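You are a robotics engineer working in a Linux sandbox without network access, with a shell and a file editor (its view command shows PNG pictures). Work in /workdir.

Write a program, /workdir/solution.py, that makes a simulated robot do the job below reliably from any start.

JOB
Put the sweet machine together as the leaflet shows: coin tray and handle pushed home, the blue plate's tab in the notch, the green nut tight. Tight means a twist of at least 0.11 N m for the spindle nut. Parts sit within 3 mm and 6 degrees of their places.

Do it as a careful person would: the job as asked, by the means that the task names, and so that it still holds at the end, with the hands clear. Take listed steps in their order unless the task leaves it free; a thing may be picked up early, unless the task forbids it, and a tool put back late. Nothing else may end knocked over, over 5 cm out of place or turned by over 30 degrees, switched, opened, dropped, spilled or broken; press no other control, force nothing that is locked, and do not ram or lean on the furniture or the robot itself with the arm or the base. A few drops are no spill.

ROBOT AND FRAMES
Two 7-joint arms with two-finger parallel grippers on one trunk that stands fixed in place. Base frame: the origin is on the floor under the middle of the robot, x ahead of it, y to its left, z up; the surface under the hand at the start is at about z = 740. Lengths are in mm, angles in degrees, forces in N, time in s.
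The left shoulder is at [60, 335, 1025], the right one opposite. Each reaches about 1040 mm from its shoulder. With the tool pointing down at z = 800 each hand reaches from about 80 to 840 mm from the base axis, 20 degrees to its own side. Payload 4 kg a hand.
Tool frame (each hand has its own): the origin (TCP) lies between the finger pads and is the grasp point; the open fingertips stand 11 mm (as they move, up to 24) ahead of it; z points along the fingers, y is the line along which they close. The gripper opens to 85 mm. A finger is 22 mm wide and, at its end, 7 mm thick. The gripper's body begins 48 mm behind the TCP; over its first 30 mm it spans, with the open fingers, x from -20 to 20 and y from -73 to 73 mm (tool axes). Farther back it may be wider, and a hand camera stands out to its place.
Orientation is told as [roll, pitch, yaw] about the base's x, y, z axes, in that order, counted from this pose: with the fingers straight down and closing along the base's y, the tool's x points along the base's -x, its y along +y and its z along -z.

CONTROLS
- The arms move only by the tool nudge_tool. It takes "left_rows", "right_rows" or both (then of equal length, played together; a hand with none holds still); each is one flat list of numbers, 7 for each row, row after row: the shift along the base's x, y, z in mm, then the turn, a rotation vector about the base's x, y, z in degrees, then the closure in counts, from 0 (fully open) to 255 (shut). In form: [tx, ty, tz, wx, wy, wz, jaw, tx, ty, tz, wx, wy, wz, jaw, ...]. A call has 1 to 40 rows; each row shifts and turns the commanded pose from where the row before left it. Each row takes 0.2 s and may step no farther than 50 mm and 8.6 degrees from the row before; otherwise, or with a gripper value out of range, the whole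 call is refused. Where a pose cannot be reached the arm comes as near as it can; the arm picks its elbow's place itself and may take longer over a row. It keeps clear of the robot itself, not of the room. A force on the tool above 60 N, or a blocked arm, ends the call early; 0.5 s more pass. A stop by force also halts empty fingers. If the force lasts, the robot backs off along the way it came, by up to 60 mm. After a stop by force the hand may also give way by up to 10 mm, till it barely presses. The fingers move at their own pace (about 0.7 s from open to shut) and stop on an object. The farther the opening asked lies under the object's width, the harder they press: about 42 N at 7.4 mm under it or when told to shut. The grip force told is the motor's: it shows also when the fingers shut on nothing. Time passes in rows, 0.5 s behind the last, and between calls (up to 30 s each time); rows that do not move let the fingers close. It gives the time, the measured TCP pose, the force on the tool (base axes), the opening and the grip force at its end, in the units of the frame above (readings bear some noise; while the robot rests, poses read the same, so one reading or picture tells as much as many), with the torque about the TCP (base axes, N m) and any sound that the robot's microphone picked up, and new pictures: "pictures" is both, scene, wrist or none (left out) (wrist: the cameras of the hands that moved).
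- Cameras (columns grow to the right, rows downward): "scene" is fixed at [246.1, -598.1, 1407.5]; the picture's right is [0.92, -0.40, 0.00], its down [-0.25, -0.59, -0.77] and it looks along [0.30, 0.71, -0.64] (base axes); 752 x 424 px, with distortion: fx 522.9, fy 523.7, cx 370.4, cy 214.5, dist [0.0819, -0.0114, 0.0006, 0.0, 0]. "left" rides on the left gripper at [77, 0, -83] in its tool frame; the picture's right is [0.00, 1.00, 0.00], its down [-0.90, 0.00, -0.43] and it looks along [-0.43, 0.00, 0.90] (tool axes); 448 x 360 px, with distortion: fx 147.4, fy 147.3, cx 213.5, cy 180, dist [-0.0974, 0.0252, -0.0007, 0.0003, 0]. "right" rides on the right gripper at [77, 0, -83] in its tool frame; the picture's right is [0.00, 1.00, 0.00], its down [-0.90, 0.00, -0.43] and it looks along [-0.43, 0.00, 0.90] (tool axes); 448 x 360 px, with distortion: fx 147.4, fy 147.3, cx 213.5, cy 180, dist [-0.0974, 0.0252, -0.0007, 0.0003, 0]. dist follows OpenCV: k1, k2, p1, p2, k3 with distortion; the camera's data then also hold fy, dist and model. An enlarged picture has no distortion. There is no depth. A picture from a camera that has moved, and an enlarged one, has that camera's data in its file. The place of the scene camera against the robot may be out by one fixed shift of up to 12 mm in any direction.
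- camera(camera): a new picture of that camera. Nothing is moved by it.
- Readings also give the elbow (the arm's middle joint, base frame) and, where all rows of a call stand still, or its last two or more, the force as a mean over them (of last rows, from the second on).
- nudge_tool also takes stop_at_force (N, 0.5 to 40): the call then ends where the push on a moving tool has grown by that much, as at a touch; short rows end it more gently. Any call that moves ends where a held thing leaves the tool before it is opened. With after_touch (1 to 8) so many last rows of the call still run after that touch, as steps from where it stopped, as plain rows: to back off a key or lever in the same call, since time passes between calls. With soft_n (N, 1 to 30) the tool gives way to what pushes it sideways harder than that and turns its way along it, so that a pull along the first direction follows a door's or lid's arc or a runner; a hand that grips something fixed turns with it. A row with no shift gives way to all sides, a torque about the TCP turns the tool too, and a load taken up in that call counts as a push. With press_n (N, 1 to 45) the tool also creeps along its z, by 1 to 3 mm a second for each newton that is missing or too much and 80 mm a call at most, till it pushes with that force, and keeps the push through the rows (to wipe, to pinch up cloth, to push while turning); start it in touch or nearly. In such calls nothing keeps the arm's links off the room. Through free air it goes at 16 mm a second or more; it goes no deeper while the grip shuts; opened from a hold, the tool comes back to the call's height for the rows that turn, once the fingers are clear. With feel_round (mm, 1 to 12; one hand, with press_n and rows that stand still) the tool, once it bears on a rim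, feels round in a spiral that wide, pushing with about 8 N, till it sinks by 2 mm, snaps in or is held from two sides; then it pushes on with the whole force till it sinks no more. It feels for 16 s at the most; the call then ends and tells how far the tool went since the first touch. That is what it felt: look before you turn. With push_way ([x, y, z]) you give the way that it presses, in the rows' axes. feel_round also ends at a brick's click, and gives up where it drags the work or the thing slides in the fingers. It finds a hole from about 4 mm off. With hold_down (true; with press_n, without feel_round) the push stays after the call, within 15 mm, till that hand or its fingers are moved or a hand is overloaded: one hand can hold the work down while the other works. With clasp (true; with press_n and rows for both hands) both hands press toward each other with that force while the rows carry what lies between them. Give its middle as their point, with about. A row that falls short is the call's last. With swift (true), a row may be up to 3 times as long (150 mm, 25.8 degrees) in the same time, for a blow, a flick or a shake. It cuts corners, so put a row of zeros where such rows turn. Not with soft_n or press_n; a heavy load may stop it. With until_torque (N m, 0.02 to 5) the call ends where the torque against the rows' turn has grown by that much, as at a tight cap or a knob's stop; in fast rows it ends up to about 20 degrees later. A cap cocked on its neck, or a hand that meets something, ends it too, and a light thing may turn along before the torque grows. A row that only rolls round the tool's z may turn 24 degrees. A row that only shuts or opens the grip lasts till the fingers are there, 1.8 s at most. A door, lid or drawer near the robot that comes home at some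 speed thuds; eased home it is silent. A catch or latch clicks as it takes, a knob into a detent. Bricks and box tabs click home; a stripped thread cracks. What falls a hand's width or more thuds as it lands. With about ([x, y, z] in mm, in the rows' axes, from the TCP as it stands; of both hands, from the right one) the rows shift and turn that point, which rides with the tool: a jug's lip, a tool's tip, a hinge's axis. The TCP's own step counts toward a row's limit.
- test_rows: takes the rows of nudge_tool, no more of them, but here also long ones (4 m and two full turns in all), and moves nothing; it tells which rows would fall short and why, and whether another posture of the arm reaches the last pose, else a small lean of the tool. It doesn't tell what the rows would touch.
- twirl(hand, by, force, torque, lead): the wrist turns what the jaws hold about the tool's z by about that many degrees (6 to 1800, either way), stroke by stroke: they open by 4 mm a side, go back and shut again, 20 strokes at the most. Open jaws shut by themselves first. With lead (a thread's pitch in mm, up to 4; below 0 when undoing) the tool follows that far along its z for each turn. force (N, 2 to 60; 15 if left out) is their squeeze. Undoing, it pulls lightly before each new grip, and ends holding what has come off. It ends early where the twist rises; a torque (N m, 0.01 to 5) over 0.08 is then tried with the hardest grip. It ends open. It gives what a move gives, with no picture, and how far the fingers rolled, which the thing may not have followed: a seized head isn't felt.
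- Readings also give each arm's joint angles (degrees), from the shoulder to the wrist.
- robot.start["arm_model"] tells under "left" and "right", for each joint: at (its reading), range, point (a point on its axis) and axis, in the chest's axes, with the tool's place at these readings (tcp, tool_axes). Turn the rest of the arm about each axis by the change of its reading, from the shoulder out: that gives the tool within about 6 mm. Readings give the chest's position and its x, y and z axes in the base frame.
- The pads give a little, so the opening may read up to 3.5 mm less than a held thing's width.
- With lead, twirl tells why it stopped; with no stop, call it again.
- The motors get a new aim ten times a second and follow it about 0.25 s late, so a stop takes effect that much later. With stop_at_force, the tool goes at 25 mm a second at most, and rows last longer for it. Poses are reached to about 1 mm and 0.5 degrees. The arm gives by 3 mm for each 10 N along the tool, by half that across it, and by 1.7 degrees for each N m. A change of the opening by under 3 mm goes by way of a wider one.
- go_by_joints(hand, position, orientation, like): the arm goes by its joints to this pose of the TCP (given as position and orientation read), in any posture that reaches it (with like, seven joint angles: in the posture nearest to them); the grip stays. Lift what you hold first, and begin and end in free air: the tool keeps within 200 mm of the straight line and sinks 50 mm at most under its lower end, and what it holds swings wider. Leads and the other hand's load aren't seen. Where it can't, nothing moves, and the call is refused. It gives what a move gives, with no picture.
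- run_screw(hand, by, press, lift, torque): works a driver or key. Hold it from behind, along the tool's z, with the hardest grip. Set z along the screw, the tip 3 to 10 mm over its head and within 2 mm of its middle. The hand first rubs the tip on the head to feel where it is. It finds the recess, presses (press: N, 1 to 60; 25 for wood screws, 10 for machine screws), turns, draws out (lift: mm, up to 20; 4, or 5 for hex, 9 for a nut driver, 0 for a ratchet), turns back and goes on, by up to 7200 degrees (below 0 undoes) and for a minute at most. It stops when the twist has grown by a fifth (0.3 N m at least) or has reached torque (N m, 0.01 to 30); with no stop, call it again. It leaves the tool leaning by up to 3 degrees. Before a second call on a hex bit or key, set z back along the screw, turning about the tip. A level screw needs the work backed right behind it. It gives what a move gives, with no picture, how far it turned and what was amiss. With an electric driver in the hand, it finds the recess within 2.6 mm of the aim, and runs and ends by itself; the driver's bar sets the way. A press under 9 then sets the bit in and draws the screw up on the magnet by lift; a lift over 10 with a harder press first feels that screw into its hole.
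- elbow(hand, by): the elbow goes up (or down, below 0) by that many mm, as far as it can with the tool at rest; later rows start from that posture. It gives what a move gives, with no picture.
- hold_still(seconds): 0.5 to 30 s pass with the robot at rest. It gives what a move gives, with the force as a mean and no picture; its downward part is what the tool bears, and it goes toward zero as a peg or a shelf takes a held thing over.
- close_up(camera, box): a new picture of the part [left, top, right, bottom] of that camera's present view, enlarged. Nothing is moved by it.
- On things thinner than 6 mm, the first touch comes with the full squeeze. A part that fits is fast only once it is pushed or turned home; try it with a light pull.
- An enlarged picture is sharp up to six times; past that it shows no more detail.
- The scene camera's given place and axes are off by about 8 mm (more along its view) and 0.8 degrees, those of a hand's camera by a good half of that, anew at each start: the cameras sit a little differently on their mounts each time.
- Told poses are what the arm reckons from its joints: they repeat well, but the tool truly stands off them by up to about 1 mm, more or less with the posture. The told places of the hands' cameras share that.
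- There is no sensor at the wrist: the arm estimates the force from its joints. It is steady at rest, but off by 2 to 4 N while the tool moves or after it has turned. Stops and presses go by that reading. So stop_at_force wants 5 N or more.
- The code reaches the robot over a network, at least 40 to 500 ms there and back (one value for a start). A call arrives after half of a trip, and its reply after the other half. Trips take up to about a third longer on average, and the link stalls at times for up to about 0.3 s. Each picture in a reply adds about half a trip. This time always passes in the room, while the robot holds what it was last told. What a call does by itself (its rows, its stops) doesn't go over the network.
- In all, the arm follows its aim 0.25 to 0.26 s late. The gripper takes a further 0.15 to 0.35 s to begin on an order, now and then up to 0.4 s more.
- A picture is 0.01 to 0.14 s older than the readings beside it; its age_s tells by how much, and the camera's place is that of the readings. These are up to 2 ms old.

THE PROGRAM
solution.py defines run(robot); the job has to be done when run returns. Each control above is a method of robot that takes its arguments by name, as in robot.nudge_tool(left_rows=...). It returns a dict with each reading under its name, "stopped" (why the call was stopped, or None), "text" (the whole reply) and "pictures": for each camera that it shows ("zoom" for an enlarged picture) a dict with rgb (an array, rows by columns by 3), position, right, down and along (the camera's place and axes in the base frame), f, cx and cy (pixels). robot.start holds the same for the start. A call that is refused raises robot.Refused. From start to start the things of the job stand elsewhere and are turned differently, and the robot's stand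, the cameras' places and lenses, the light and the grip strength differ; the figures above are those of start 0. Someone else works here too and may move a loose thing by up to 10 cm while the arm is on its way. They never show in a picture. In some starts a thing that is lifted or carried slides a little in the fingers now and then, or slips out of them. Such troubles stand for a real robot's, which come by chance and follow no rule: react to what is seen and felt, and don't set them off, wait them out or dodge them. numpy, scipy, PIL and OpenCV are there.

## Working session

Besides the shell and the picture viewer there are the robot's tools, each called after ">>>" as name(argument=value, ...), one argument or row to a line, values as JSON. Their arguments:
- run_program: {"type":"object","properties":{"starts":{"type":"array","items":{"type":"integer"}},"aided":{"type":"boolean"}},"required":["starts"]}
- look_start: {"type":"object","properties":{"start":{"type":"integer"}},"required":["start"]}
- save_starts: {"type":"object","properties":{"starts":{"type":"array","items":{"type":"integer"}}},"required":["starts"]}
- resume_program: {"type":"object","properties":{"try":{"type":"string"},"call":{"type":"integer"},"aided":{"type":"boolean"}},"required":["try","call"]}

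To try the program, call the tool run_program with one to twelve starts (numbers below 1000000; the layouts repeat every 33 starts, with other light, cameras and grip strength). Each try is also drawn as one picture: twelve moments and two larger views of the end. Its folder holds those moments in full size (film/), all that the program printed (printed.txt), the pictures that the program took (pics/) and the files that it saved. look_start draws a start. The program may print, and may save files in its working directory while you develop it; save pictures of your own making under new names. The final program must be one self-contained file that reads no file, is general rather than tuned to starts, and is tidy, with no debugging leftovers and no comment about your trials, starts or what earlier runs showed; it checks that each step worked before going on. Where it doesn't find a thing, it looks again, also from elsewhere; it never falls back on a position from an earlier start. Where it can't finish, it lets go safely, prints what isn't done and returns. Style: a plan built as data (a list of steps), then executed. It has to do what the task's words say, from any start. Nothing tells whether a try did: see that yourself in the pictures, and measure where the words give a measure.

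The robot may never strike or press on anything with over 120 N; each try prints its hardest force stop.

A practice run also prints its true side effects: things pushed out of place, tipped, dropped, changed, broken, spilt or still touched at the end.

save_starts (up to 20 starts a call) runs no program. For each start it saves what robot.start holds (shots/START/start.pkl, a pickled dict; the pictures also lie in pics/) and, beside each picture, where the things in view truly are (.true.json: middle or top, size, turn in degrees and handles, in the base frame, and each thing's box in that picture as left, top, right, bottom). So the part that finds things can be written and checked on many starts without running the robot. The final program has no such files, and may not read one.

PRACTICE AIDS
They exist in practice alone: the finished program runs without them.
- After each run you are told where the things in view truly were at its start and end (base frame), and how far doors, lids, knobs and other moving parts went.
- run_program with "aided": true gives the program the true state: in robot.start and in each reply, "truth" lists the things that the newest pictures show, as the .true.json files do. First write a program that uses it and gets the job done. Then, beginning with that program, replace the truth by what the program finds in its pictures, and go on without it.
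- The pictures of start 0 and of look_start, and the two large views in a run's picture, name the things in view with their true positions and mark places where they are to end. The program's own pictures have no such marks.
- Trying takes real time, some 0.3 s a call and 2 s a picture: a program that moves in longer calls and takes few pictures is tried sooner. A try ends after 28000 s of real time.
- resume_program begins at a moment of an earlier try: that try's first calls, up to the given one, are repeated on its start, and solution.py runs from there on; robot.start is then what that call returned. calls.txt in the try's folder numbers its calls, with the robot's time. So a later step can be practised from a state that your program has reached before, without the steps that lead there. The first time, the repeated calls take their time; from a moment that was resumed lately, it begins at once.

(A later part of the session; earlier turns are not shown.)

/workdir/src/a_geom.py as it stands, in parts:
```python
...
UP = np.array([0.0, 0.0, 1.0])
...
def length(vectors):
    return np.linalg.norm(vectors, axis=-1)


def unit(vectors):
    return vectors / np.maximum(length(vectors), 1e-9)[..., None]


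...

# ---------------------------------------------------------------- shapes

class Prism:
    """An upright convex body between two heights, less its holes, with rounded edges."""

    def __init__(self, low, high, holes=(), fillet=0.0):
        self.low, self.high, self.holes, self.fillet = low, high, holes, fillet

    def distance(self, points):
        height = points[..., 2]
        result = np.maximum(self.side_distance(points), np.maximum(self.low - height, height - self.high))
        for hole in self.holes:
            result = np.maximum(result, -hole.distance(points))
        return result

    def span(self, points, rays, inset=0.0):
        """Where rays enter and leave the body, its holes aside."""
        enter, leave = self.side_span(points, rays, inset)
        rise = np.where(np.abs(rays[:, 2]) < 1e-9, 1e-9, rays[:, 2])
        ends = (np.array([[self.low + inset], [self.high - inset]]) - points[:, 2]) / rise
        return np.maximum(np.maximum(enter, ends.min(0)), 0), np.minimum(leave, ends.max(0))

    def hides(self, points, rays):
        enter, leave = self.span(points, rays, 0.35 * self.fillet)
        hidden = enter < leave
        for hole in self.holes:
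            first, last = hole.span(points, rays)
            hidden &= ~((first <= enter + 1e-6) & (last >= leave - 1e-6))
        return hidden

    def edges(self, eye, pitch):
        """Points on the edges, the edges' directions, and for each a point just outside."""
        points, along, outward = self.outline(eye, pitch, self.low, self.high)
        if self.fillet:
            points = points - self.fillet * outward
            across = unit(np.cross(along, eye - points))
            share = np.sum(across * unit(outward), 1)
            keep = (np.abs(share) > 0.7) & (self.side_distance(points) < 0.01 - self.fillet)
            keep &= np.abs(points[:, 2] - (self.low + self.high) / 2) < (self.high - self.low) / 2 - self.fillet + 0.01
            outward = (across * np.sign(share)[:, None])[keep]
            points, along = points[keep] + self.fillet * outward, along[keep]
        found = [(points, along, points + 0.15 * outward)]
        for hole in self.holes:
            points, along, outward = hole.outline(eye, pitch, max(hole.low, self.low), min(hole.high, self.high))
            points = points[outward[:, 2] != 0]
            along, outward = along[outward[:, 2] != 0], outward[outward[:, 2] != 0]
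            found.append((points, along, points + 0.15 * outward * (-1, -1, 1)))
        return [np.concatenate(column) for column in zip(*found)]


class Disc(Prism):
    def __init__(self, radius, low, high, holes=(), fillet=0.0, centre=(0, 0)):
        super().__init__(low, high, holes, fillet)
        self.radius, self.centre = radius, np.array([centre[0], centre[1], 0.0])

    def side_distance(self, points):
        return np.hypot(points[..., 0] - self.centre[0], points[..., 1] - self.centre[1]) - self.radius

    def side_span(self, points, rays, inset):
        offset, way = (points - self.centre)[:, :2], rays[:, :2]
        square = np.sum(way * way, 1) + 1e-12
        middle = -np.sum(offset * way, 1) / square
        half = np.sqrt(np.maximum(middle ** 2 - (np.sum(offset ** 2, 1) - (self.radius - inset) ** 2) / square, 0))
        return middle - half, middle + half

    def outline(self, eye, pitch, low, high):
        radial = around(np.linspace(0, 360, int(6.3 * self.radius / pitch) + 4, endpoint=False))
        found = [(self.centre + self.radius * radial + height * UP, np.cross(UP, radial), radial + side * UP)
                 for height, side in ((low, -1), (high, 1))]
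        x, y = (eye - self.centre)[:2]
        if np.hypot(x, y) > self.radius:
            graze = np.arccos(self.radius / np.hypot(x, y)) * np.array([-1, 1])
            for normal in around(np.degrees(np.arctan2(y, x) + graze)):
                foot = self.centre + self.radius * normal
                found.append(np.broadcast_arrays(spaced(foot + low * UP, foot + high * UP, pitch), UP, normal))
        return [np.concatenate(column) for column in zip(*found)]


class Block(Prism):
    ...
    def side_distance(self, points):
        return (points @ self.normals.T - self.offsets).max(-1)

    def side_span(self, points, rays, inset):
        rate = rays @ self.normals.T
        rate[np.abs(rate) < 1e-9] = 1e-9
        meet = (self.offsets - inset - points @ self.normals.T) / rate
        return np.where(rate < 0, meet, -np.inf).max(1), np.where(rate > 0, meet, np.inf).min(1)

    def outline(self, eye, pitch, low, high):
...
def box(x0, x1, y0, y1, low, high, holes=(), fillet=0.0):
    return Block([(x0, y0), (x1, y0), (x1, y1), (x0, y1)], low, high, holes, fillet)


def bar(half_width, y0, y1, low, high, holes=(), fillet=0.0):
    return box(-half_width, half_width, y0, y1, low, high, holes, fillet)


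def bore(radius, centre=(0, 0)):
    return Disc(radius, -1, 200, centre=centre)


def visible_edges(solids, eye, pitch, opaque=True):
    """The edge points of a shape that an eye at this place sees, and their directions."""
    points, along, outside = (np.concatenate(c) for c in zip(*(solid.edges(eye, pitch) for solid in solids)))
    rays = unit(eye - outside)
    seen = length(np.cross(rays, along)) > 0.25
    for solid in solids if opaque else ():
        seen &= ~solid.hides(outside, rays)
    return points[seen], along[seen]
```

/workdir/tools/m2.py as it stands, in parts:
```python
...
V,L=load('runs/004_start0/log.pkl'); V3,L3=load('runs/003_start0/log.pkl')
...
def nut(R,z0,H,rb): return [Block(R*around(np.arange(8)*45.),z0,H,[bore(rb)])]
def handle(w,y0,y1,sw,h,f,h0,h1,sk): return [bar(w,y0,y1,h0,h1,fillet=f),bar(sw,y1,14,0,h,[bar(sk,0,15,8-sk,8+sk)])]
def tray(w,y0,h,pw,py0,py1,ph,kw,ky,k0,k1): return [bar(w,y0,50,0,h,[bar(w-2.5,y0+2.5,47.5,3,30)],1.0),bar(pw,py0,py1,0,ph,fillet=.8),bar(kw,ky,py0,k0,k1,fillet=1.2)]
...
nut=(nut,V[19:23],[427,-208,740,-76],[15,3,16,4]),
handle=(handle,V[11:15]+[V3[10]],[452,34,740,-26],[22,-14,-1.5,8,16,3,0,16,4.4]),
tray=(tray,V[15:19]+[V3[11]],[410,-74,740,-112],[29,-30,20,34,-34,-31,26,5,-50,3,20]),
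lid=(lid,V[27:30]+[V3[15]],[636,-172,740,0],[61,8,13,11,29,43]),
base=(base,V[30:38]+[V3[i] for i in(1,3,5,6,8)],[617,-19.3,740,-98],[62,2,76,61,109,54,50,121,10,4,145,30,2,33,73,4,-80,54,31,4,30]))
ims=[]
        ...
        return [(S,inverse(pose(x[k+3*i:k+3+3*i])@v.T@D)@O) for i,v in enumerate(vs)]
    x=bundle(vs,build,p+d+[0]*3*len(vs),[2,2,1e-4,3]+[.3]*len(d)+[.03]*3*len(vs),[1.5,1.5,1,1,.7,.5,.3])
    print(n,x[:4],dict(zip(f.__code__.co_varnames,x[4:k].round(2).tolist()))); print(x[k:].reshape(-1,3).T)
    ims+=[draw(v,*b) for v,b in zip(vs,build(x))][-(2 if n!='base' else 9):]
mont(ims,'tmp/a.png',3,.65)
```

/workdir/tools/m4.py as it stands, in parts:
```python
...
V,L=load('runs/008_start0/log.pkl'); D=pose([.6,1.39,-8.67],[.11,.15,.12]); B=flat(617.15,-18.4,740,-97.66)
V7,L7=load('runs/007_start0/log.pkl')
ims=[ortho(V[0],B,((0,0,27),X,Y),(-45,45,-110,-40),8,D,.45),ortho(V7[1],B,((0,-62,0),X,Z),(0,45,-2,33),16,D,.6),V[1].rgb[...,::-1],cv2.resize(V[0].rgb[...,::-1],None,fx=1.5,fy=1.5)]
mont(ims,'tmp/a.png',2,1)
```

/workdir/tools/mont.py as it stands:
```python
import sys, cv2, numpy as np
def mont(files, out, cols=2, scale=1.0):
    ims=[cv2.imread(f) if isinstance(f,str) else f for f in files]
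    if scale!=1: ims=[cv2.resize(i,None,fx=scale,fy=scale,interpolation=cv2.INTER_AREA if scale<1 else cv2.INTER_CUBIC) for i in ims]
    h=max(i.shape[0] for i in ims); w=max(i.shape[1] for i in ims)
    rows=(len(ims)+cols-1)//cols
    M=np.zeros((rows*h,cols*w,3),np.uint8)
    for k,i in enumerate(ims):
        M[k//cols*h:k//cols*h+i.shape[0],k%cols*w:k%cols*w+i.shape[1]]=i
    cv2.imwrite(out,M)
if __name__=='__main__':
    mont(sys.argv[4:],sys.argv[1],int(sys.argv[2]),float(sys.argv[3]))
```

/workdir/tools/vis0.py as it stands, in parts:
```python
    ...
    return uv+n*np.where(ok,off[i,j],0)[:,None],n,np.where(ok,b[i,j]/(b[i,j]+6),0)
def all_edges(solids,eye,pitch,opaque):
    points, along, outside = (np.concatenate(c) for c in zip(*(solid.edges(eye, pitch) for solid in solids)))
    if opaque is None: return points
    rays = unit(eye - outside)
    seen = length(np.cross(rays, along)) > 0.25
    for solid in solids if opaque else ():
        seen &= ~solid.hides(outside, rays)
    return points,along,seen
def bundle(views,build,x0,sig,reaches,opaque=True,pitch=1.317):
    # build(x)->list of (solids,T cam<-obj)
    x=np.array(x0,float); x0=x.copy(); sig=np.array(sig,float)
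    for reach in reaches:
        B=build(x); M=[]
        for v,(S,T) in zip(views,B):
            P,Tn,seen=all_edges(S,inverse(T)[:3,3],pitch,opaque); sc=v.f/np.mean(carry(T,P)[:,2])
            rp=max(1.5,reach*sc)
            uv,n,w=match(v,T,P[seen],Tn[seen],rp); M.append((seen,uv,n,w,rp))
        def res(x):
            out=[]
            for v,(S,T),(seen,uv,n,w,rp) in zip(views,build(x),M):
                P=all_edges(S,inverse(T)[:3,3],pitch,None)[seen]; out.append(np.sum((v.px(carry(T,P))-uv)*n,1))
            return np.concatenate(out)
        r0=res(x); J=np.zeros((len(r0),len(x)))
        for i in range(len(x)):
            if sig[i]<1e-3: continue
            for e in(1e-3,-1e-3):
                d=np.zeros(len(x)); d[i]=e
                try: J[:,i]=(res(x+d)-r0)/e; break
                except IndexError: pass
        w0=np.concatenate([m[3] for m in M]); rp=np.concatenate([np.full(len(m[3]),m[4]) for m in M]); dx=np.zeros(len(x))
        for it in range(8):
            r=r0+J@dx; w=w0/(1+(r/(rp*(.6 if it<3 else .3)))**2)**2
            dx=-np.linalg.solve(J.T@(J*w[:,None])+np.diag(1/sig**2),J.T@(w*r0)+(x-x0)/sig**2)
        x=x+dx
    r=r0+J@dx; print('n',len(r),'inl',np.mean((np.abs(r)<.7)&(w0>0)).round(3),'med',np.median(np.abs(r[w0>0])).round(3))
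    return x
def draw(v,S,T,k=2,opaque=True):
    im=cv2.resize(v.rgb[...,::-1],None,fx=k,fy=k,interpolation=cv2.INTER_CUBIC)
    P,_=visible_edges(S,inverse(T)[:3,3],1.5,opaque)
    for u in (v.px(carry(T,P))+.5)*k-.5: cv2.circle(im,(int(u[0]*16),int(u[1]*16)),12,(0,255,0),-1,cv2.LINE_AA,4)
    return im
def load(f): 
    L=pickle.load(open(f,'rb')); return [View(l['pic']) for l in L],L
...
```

View /workdir/tmp/a.png

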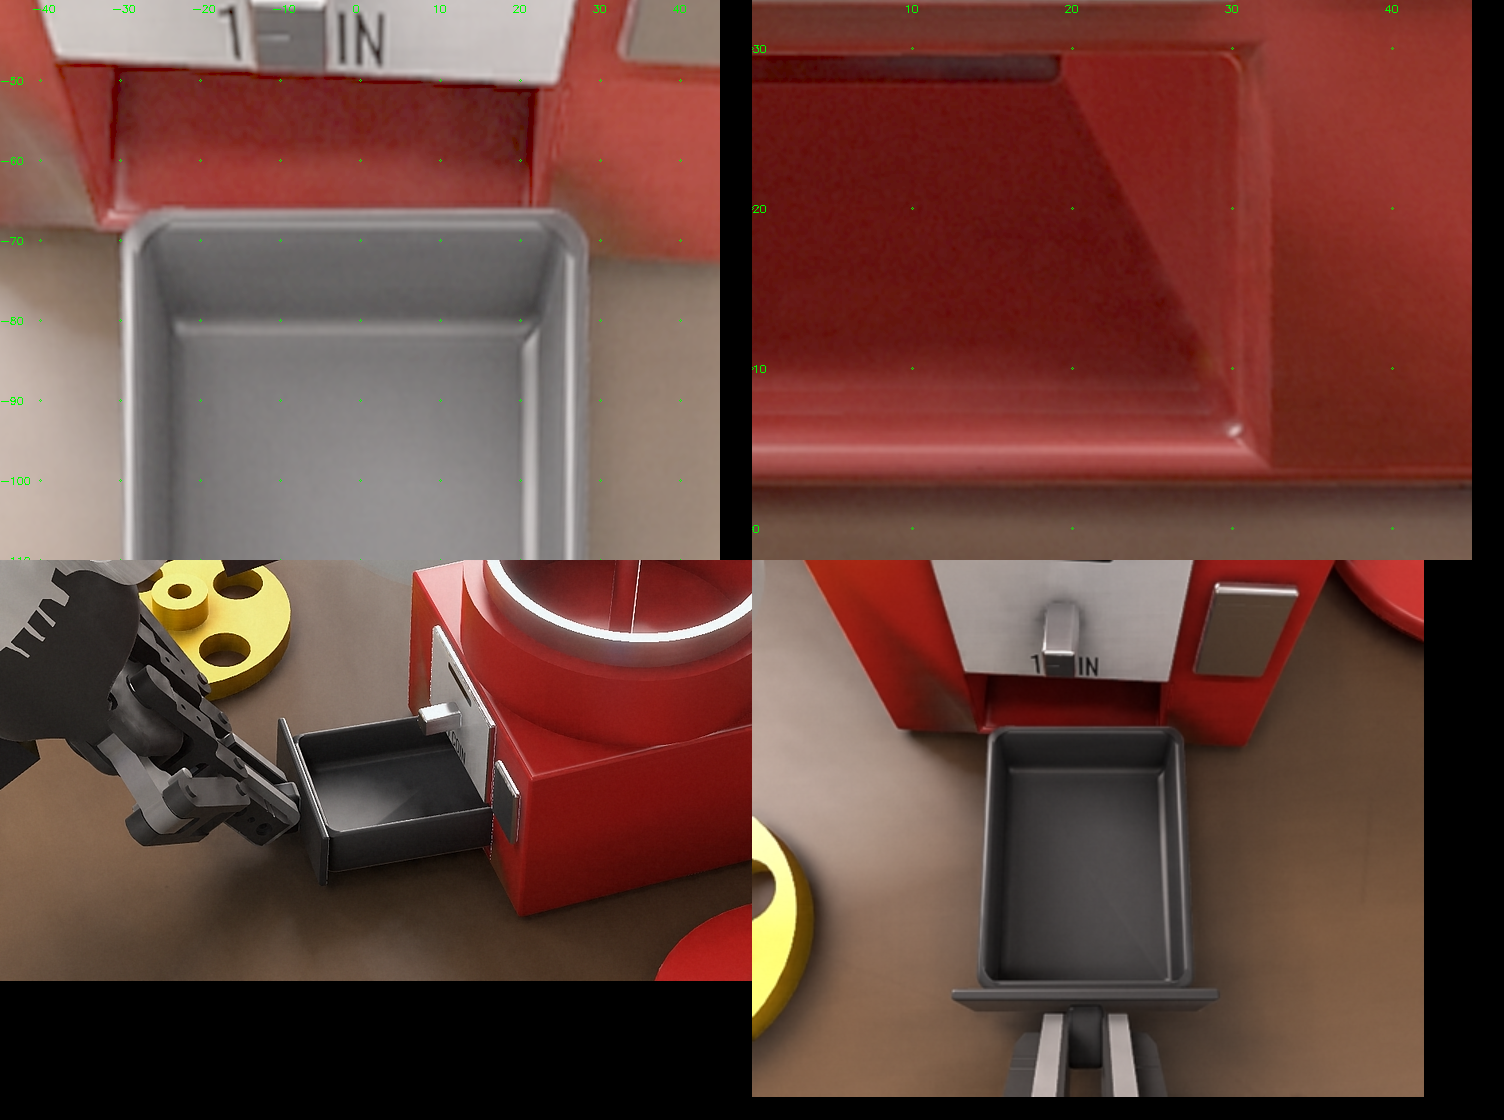

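```bash
cd /workdir; python3 - <<'EOF'
s=open('src/a_geom.py').read()
a=s.index("class Prism:"); b=s.index("class Disc(Prism):")
s=s[:a]+'''class Prism:
    """An upright convex body between two heights, less its holes; its edges may be rounded."""

    def __init__(self, low, high, holes, fillet):
        self.low, self.high, self.holes, self.fillet = low, high, holes, fillet

    def distance(self, points):
        """How far points lie outside (below zero: inside)."""
        level = np.abs(points[..., 2:] - (self.low + self.high) / 2) - (self.high - self.low) / 2
        faces = np.concatenate([self.side_distances(points), level], -1) + self.fillet
        result = faces.max(-1)
        if self.fillet:
            result = np.minimum(result, 0) + length(np.maximum(faces, 0)) - self.fillet
        for hole in self.holes:
            result = np.maximum(result, -hole.distance(points))
        return result

    def span(self, points, rays, inset=0.0):
        """Where rays enter and leave the body, its holes aside."""
        enter, leave = self.side_span(points, rays, inset)
        rise = np.where(np.abs(rays[:, 2]) < 1e-9, 1e-9, rays[:, 2])
        ends = (np.array([[self.low + inset], [self.high - inset]]) - points[:, 2]) / rise
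        return np.maximum(np.maximum(enter, ends.min(0)), 0), np.minimum(leave, ends.max(0))

    def hides(self, points, rays):
        enter, leave = self.span(points, rays, 0.35 * self.fillet)
        hidden = enter < leave
        for hole in self.holes:
            first, last = hole.span(points, rays)
            hidden &= ~((first <= enter + 1e-6) & (last >= leave - 1e-6))
        return hidden

    def edges(self, eye, pitch):
        """Points on all edges, the edges' directions and the directions between their faces."""
        points, along, outward = self.outline(eye, pitch, self.low, self.high)
        if self.fillet:
            points = points - self.fillet * outward
            across = unit(np.cross(along, eye - points))
            outward = across * np.sign(np.sum(across * outward, 1))[:, None]
            points = points + self.fillet * outward
        return joined([(points, along, outward)] + [
            hole.outline(eye, pitch, max(hole.low, self.low), min(hole.high, self.high)) for hole in self.holes])


'''+s[b:]
s=s.replace('''    def side_distance(self, points):
        return np.hypot(points[..., 0] - self.centre[0], points[..., 1] - self.centre[1]) - self.radius''','''    def side_distances(self, points):
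        return np.hypot(points[..., :1] - self.centre[0], points[..., 1:2] - self.centre[1]) - self.radius''')
s=s.replace('''    def side_distance(self, points):
        return (points @ self.normals.T - self.offsets).max(-1)''','''    def side_distances(self, points):
        return points @ self.normals.T - self.offsets''')
s=s.replace("        return [np.concatenate(column) for column in zip(*found)]\n","        return joined(found)\n")
s=s.replace('''

# ---------------------------------------------------------------- shapes
''','''

def joined(rows):
    return [np.concatenate(column) for column in zip(*rows)]


def ramp(values, low, high):
    return np.clip((values - low) / (high - low), 0, 1)


# ---------------------------------------------------------------- shapes
''')
s=s[:s.index("def visible_edges")]+'''def distance_to(solids, points):
    return np.min([solid.distance(points) for solid in solids], 0)


def hidden_by(solids, points, eye):
    rays = unit(eye - points)
    return np.any([solid.hides(points, rays) for solid in solids], 0)


def visible_edges(solids, eye, pitch, opaque=True):
    """Points on the outward edges of a shape that an eye sees, and the edges' directions."""
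    points, along, outward = joined(solid.edges(eye, pitch) for solid in solids)
    outward = 0.2 * unit(outward)
    quarters = np.array([outward, -outward, np.cross(along, outward), np.cross(outward, along)])
    inside = distance_to(solids, points + quarters) < 0
    outside = points - np.sum(quarters * inside[..., None], 0)
    keep = (inside.sum(0) == 1) & (length(np.cross(unit(eye - points), along)) > 0.25)
    if opaque:
        keep[keep] = ~hidden_by(solids, outside[keep], eye)
    return points[keep], along[keep]


def skin(solids, pitch):
    """Points spread over the sides and faces of a shape."""
    found = []
    for solid in solids:
        rim, _, outward = solid.outline(np.zeros(3), pitch, 0, 1)
        rim = rim[outward[:, 2] < 0]
        if isinstance(solid, Block):
            rim = np.vstack([rim, solid.corners])
        levels = int(np.ceil((solid.high - solid.low) / pitch / 1.5)) + 1
        found += [rim + height * UP for height in np.linspace(solid.low, solid.high, levels)]
        if not solid.holes:
            found += [(rim[::3] + rim.mean(0)) / 2 + height * UP for height in (solid.low, solid.high)]
    return np.concatenate(found)


'''
open('src/a_geom.py','w').write(s)
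s=open('tools/vis0.py').read()
a=s.index("def all_edges"); b=s.index("def bundle")
s=s[:a]+'''def all_edges(solids,eye,pitch,opaque):
    points, along, outward = joined(solid.edges(eye, pitch) for solid in solids)
    if opaque is None: return points
    outward = 0.2 * unit(outward)
    quarters = np.array([outward, -outward, np.cross(along, outward), np.cross(outward, along)])
    inside = distance_to(solids, points + quarters) < 0
    outside = points - np.sum(quarters * inside[..., None], 0)
    keep = (inside.sum(0) == 1) & (length(np.cross(unit(eye - points), along)) > 0.25)
    if opaque: keep[keep] = ~hidden_by(solids, outside[keep], eye)
    return points,along,keep
'''+s[b:]
open('tools/vis0.py','w').write(s)
s=open('tools/m2.py').read()
a=s.index("def handle("); b=s.index("jobs=")
s=s[:a]+'''V7,L7=load('runs/007_start0/log.pkl')
def handle(w,y0,y1,sw,h,h1): return [bar(w,y0,y1,h1-.5,h1),bar(sw,-1,14,0,h)]
def tray(w,y0,y1,z0,h,wall,pw,py0,py1,ph,kw,ky,k0,k1): return [bar(w,y0,y1,z0,h,[bar(w-wall,y0+wall,y1-wall,3,30)],1.2),bar(pw,py0,py1,0,ph,fillet=.8),bar(kw,ky,py0,k0,k1,fillet=1.5)]
def lid(R,z0,z1,rk,k0,k1,rp): return [Disc(R,z0,z1,fillet=1.5),Disc(rk,k0,k1,fillet=2.5),Disc(rp,0,z0)]
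def globe(R,r,h): return [Disc(R,0,h,[bore(r)])]
def base(w,z0,h,R,hs,Ro,Ri,hr,nw,rs,H,pw,pt,p0,p1,sw,sy,sz,f0,f1,f2,f3,f4):
    return [bar(w,-w,w,z0,h,fillet=1),Disc(R,h,hs,[bore(Ri)]),Disc(Ro,hs,hr,[bore(Ri),bar(nw,45,56,hs-1,hr+1)]),Disc(rs,h,H,fillet=1.5),bar(pw,pt,-w,p0,p1),bar(sw,sy,-w,sz-sw,sz+sw,fillet=.8),box(f0,f1,f2,-w,f3,f4)]
'''+s[b:]
s=s.replace("[22,-14,-1.5,8,16,3,0,16,4.4]","[20.8,-12.8,-2.2,8,16,14.8]").replace("[29,-30,20,34,-34,-31,26,5,-50,3,20]","[29.3,-30,50,1.5,20.8,2.3,34,-33.4,-30.5,26,5,-50,1,20]").replace("[61,8,13,11,29,43]","[61,8,13,12,29,43,55]").replace("[62,2,76,61,109,54,50,121,10,4,145,30,2,33,73,4,-80,54,31,4,30]))","[62,2.5,75,61,107,54,49.3,119,10,4.3,145,30,-64,33,73,4,-80,53,36,55,-64.5,37,62]),globe=(globe,V[42:44],[656,162,740,0],[59,56,100]))").replace("[617,-19.3,740,-98]","[617.15,-18.4,740,-97.66]")
s=s.replace("[.3]*len(d)+[.03]*3*len(vs),[1.5,1.5,1,1,.7,.5,.3])","[.3 if n!='globe' else .05]*len(d)+[.03 if n!='globe' else 5]*3*len(vs),[1,1,.7,.5,.3] if n!='globe' else [6,5,4,3,2,1.5,1,1,.5,.5],n!='globe')").replace("draw(v,*b)","draw(v,*b,opaque=n!='globe')").replace("else 9","else 4")
open('tools/m2.py','w').write(s)
EOF
python3 tools/m2.py handle tray lid globe base | grep -v '^ *\[' 
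```

```text
n 1126 inl 0.457 med 0.608
handle [451.64  34.22 740.   -26.19] {'w': 20.6, 'y0': -12.36, 'y1': -2.4, 'sw': 7.93, 'h': 16.12, 'h1': 14.72}
n 2805 inl 0.511 med 0.428
tray [ 410.25  -74.06  740.   -111.75] {'w': 29.21, 'y0': -29.82, 'y1': 49.61, 'z0': 1.11, 'h': 20.99, 'wall': 2.3, 'pw': 33.92, 'py0': -33.26, 'py1': -30.37, 'ph': 25.95, 'kw': 4.84, 'ky': -50.06, 'k0': 0.91, 'k1': 19.91}
n 1580 inl 0.653 med 0.206
lid [ 635.81 -171.86  740.     -0.08] {'R': 60.82, 'z0': 7.43, 'z1': 13.5, 'rk': 12.04, 'k0': 29.29, 'k1': 43.29, 'rp': 54.98}
n 2532 inl 0.636 med 0.42
globe [656.46 162.72 740.     0.  ] {'R': 59.06, 'r': 55.89, 'h': 100.03}
n 15176 inl 0.671 med 0.176
base [617.15 -18.39 740.   -97.66] {'w': 61.91, 'z0': 2.43, 'h': 75.17, 'R': 61.01, 'hs': 107.13, 'Ro': 53.84, 'Ri': 49.32, 'hr': 119.05, 'nw': 10.06, 'rs': 4.15, 'H': 144.81, 'pw': 29.87, 'pt': -64.07, 'p0': 33.04, 'p1': 72.87, 'sw': 3.96, 'sy': -79.98, 'sz': 53.0, 'f0': 35.94, 'f1': 55.19, 'f2': -64.77, 'f3': 36.9, 'f4': 62.15}
```

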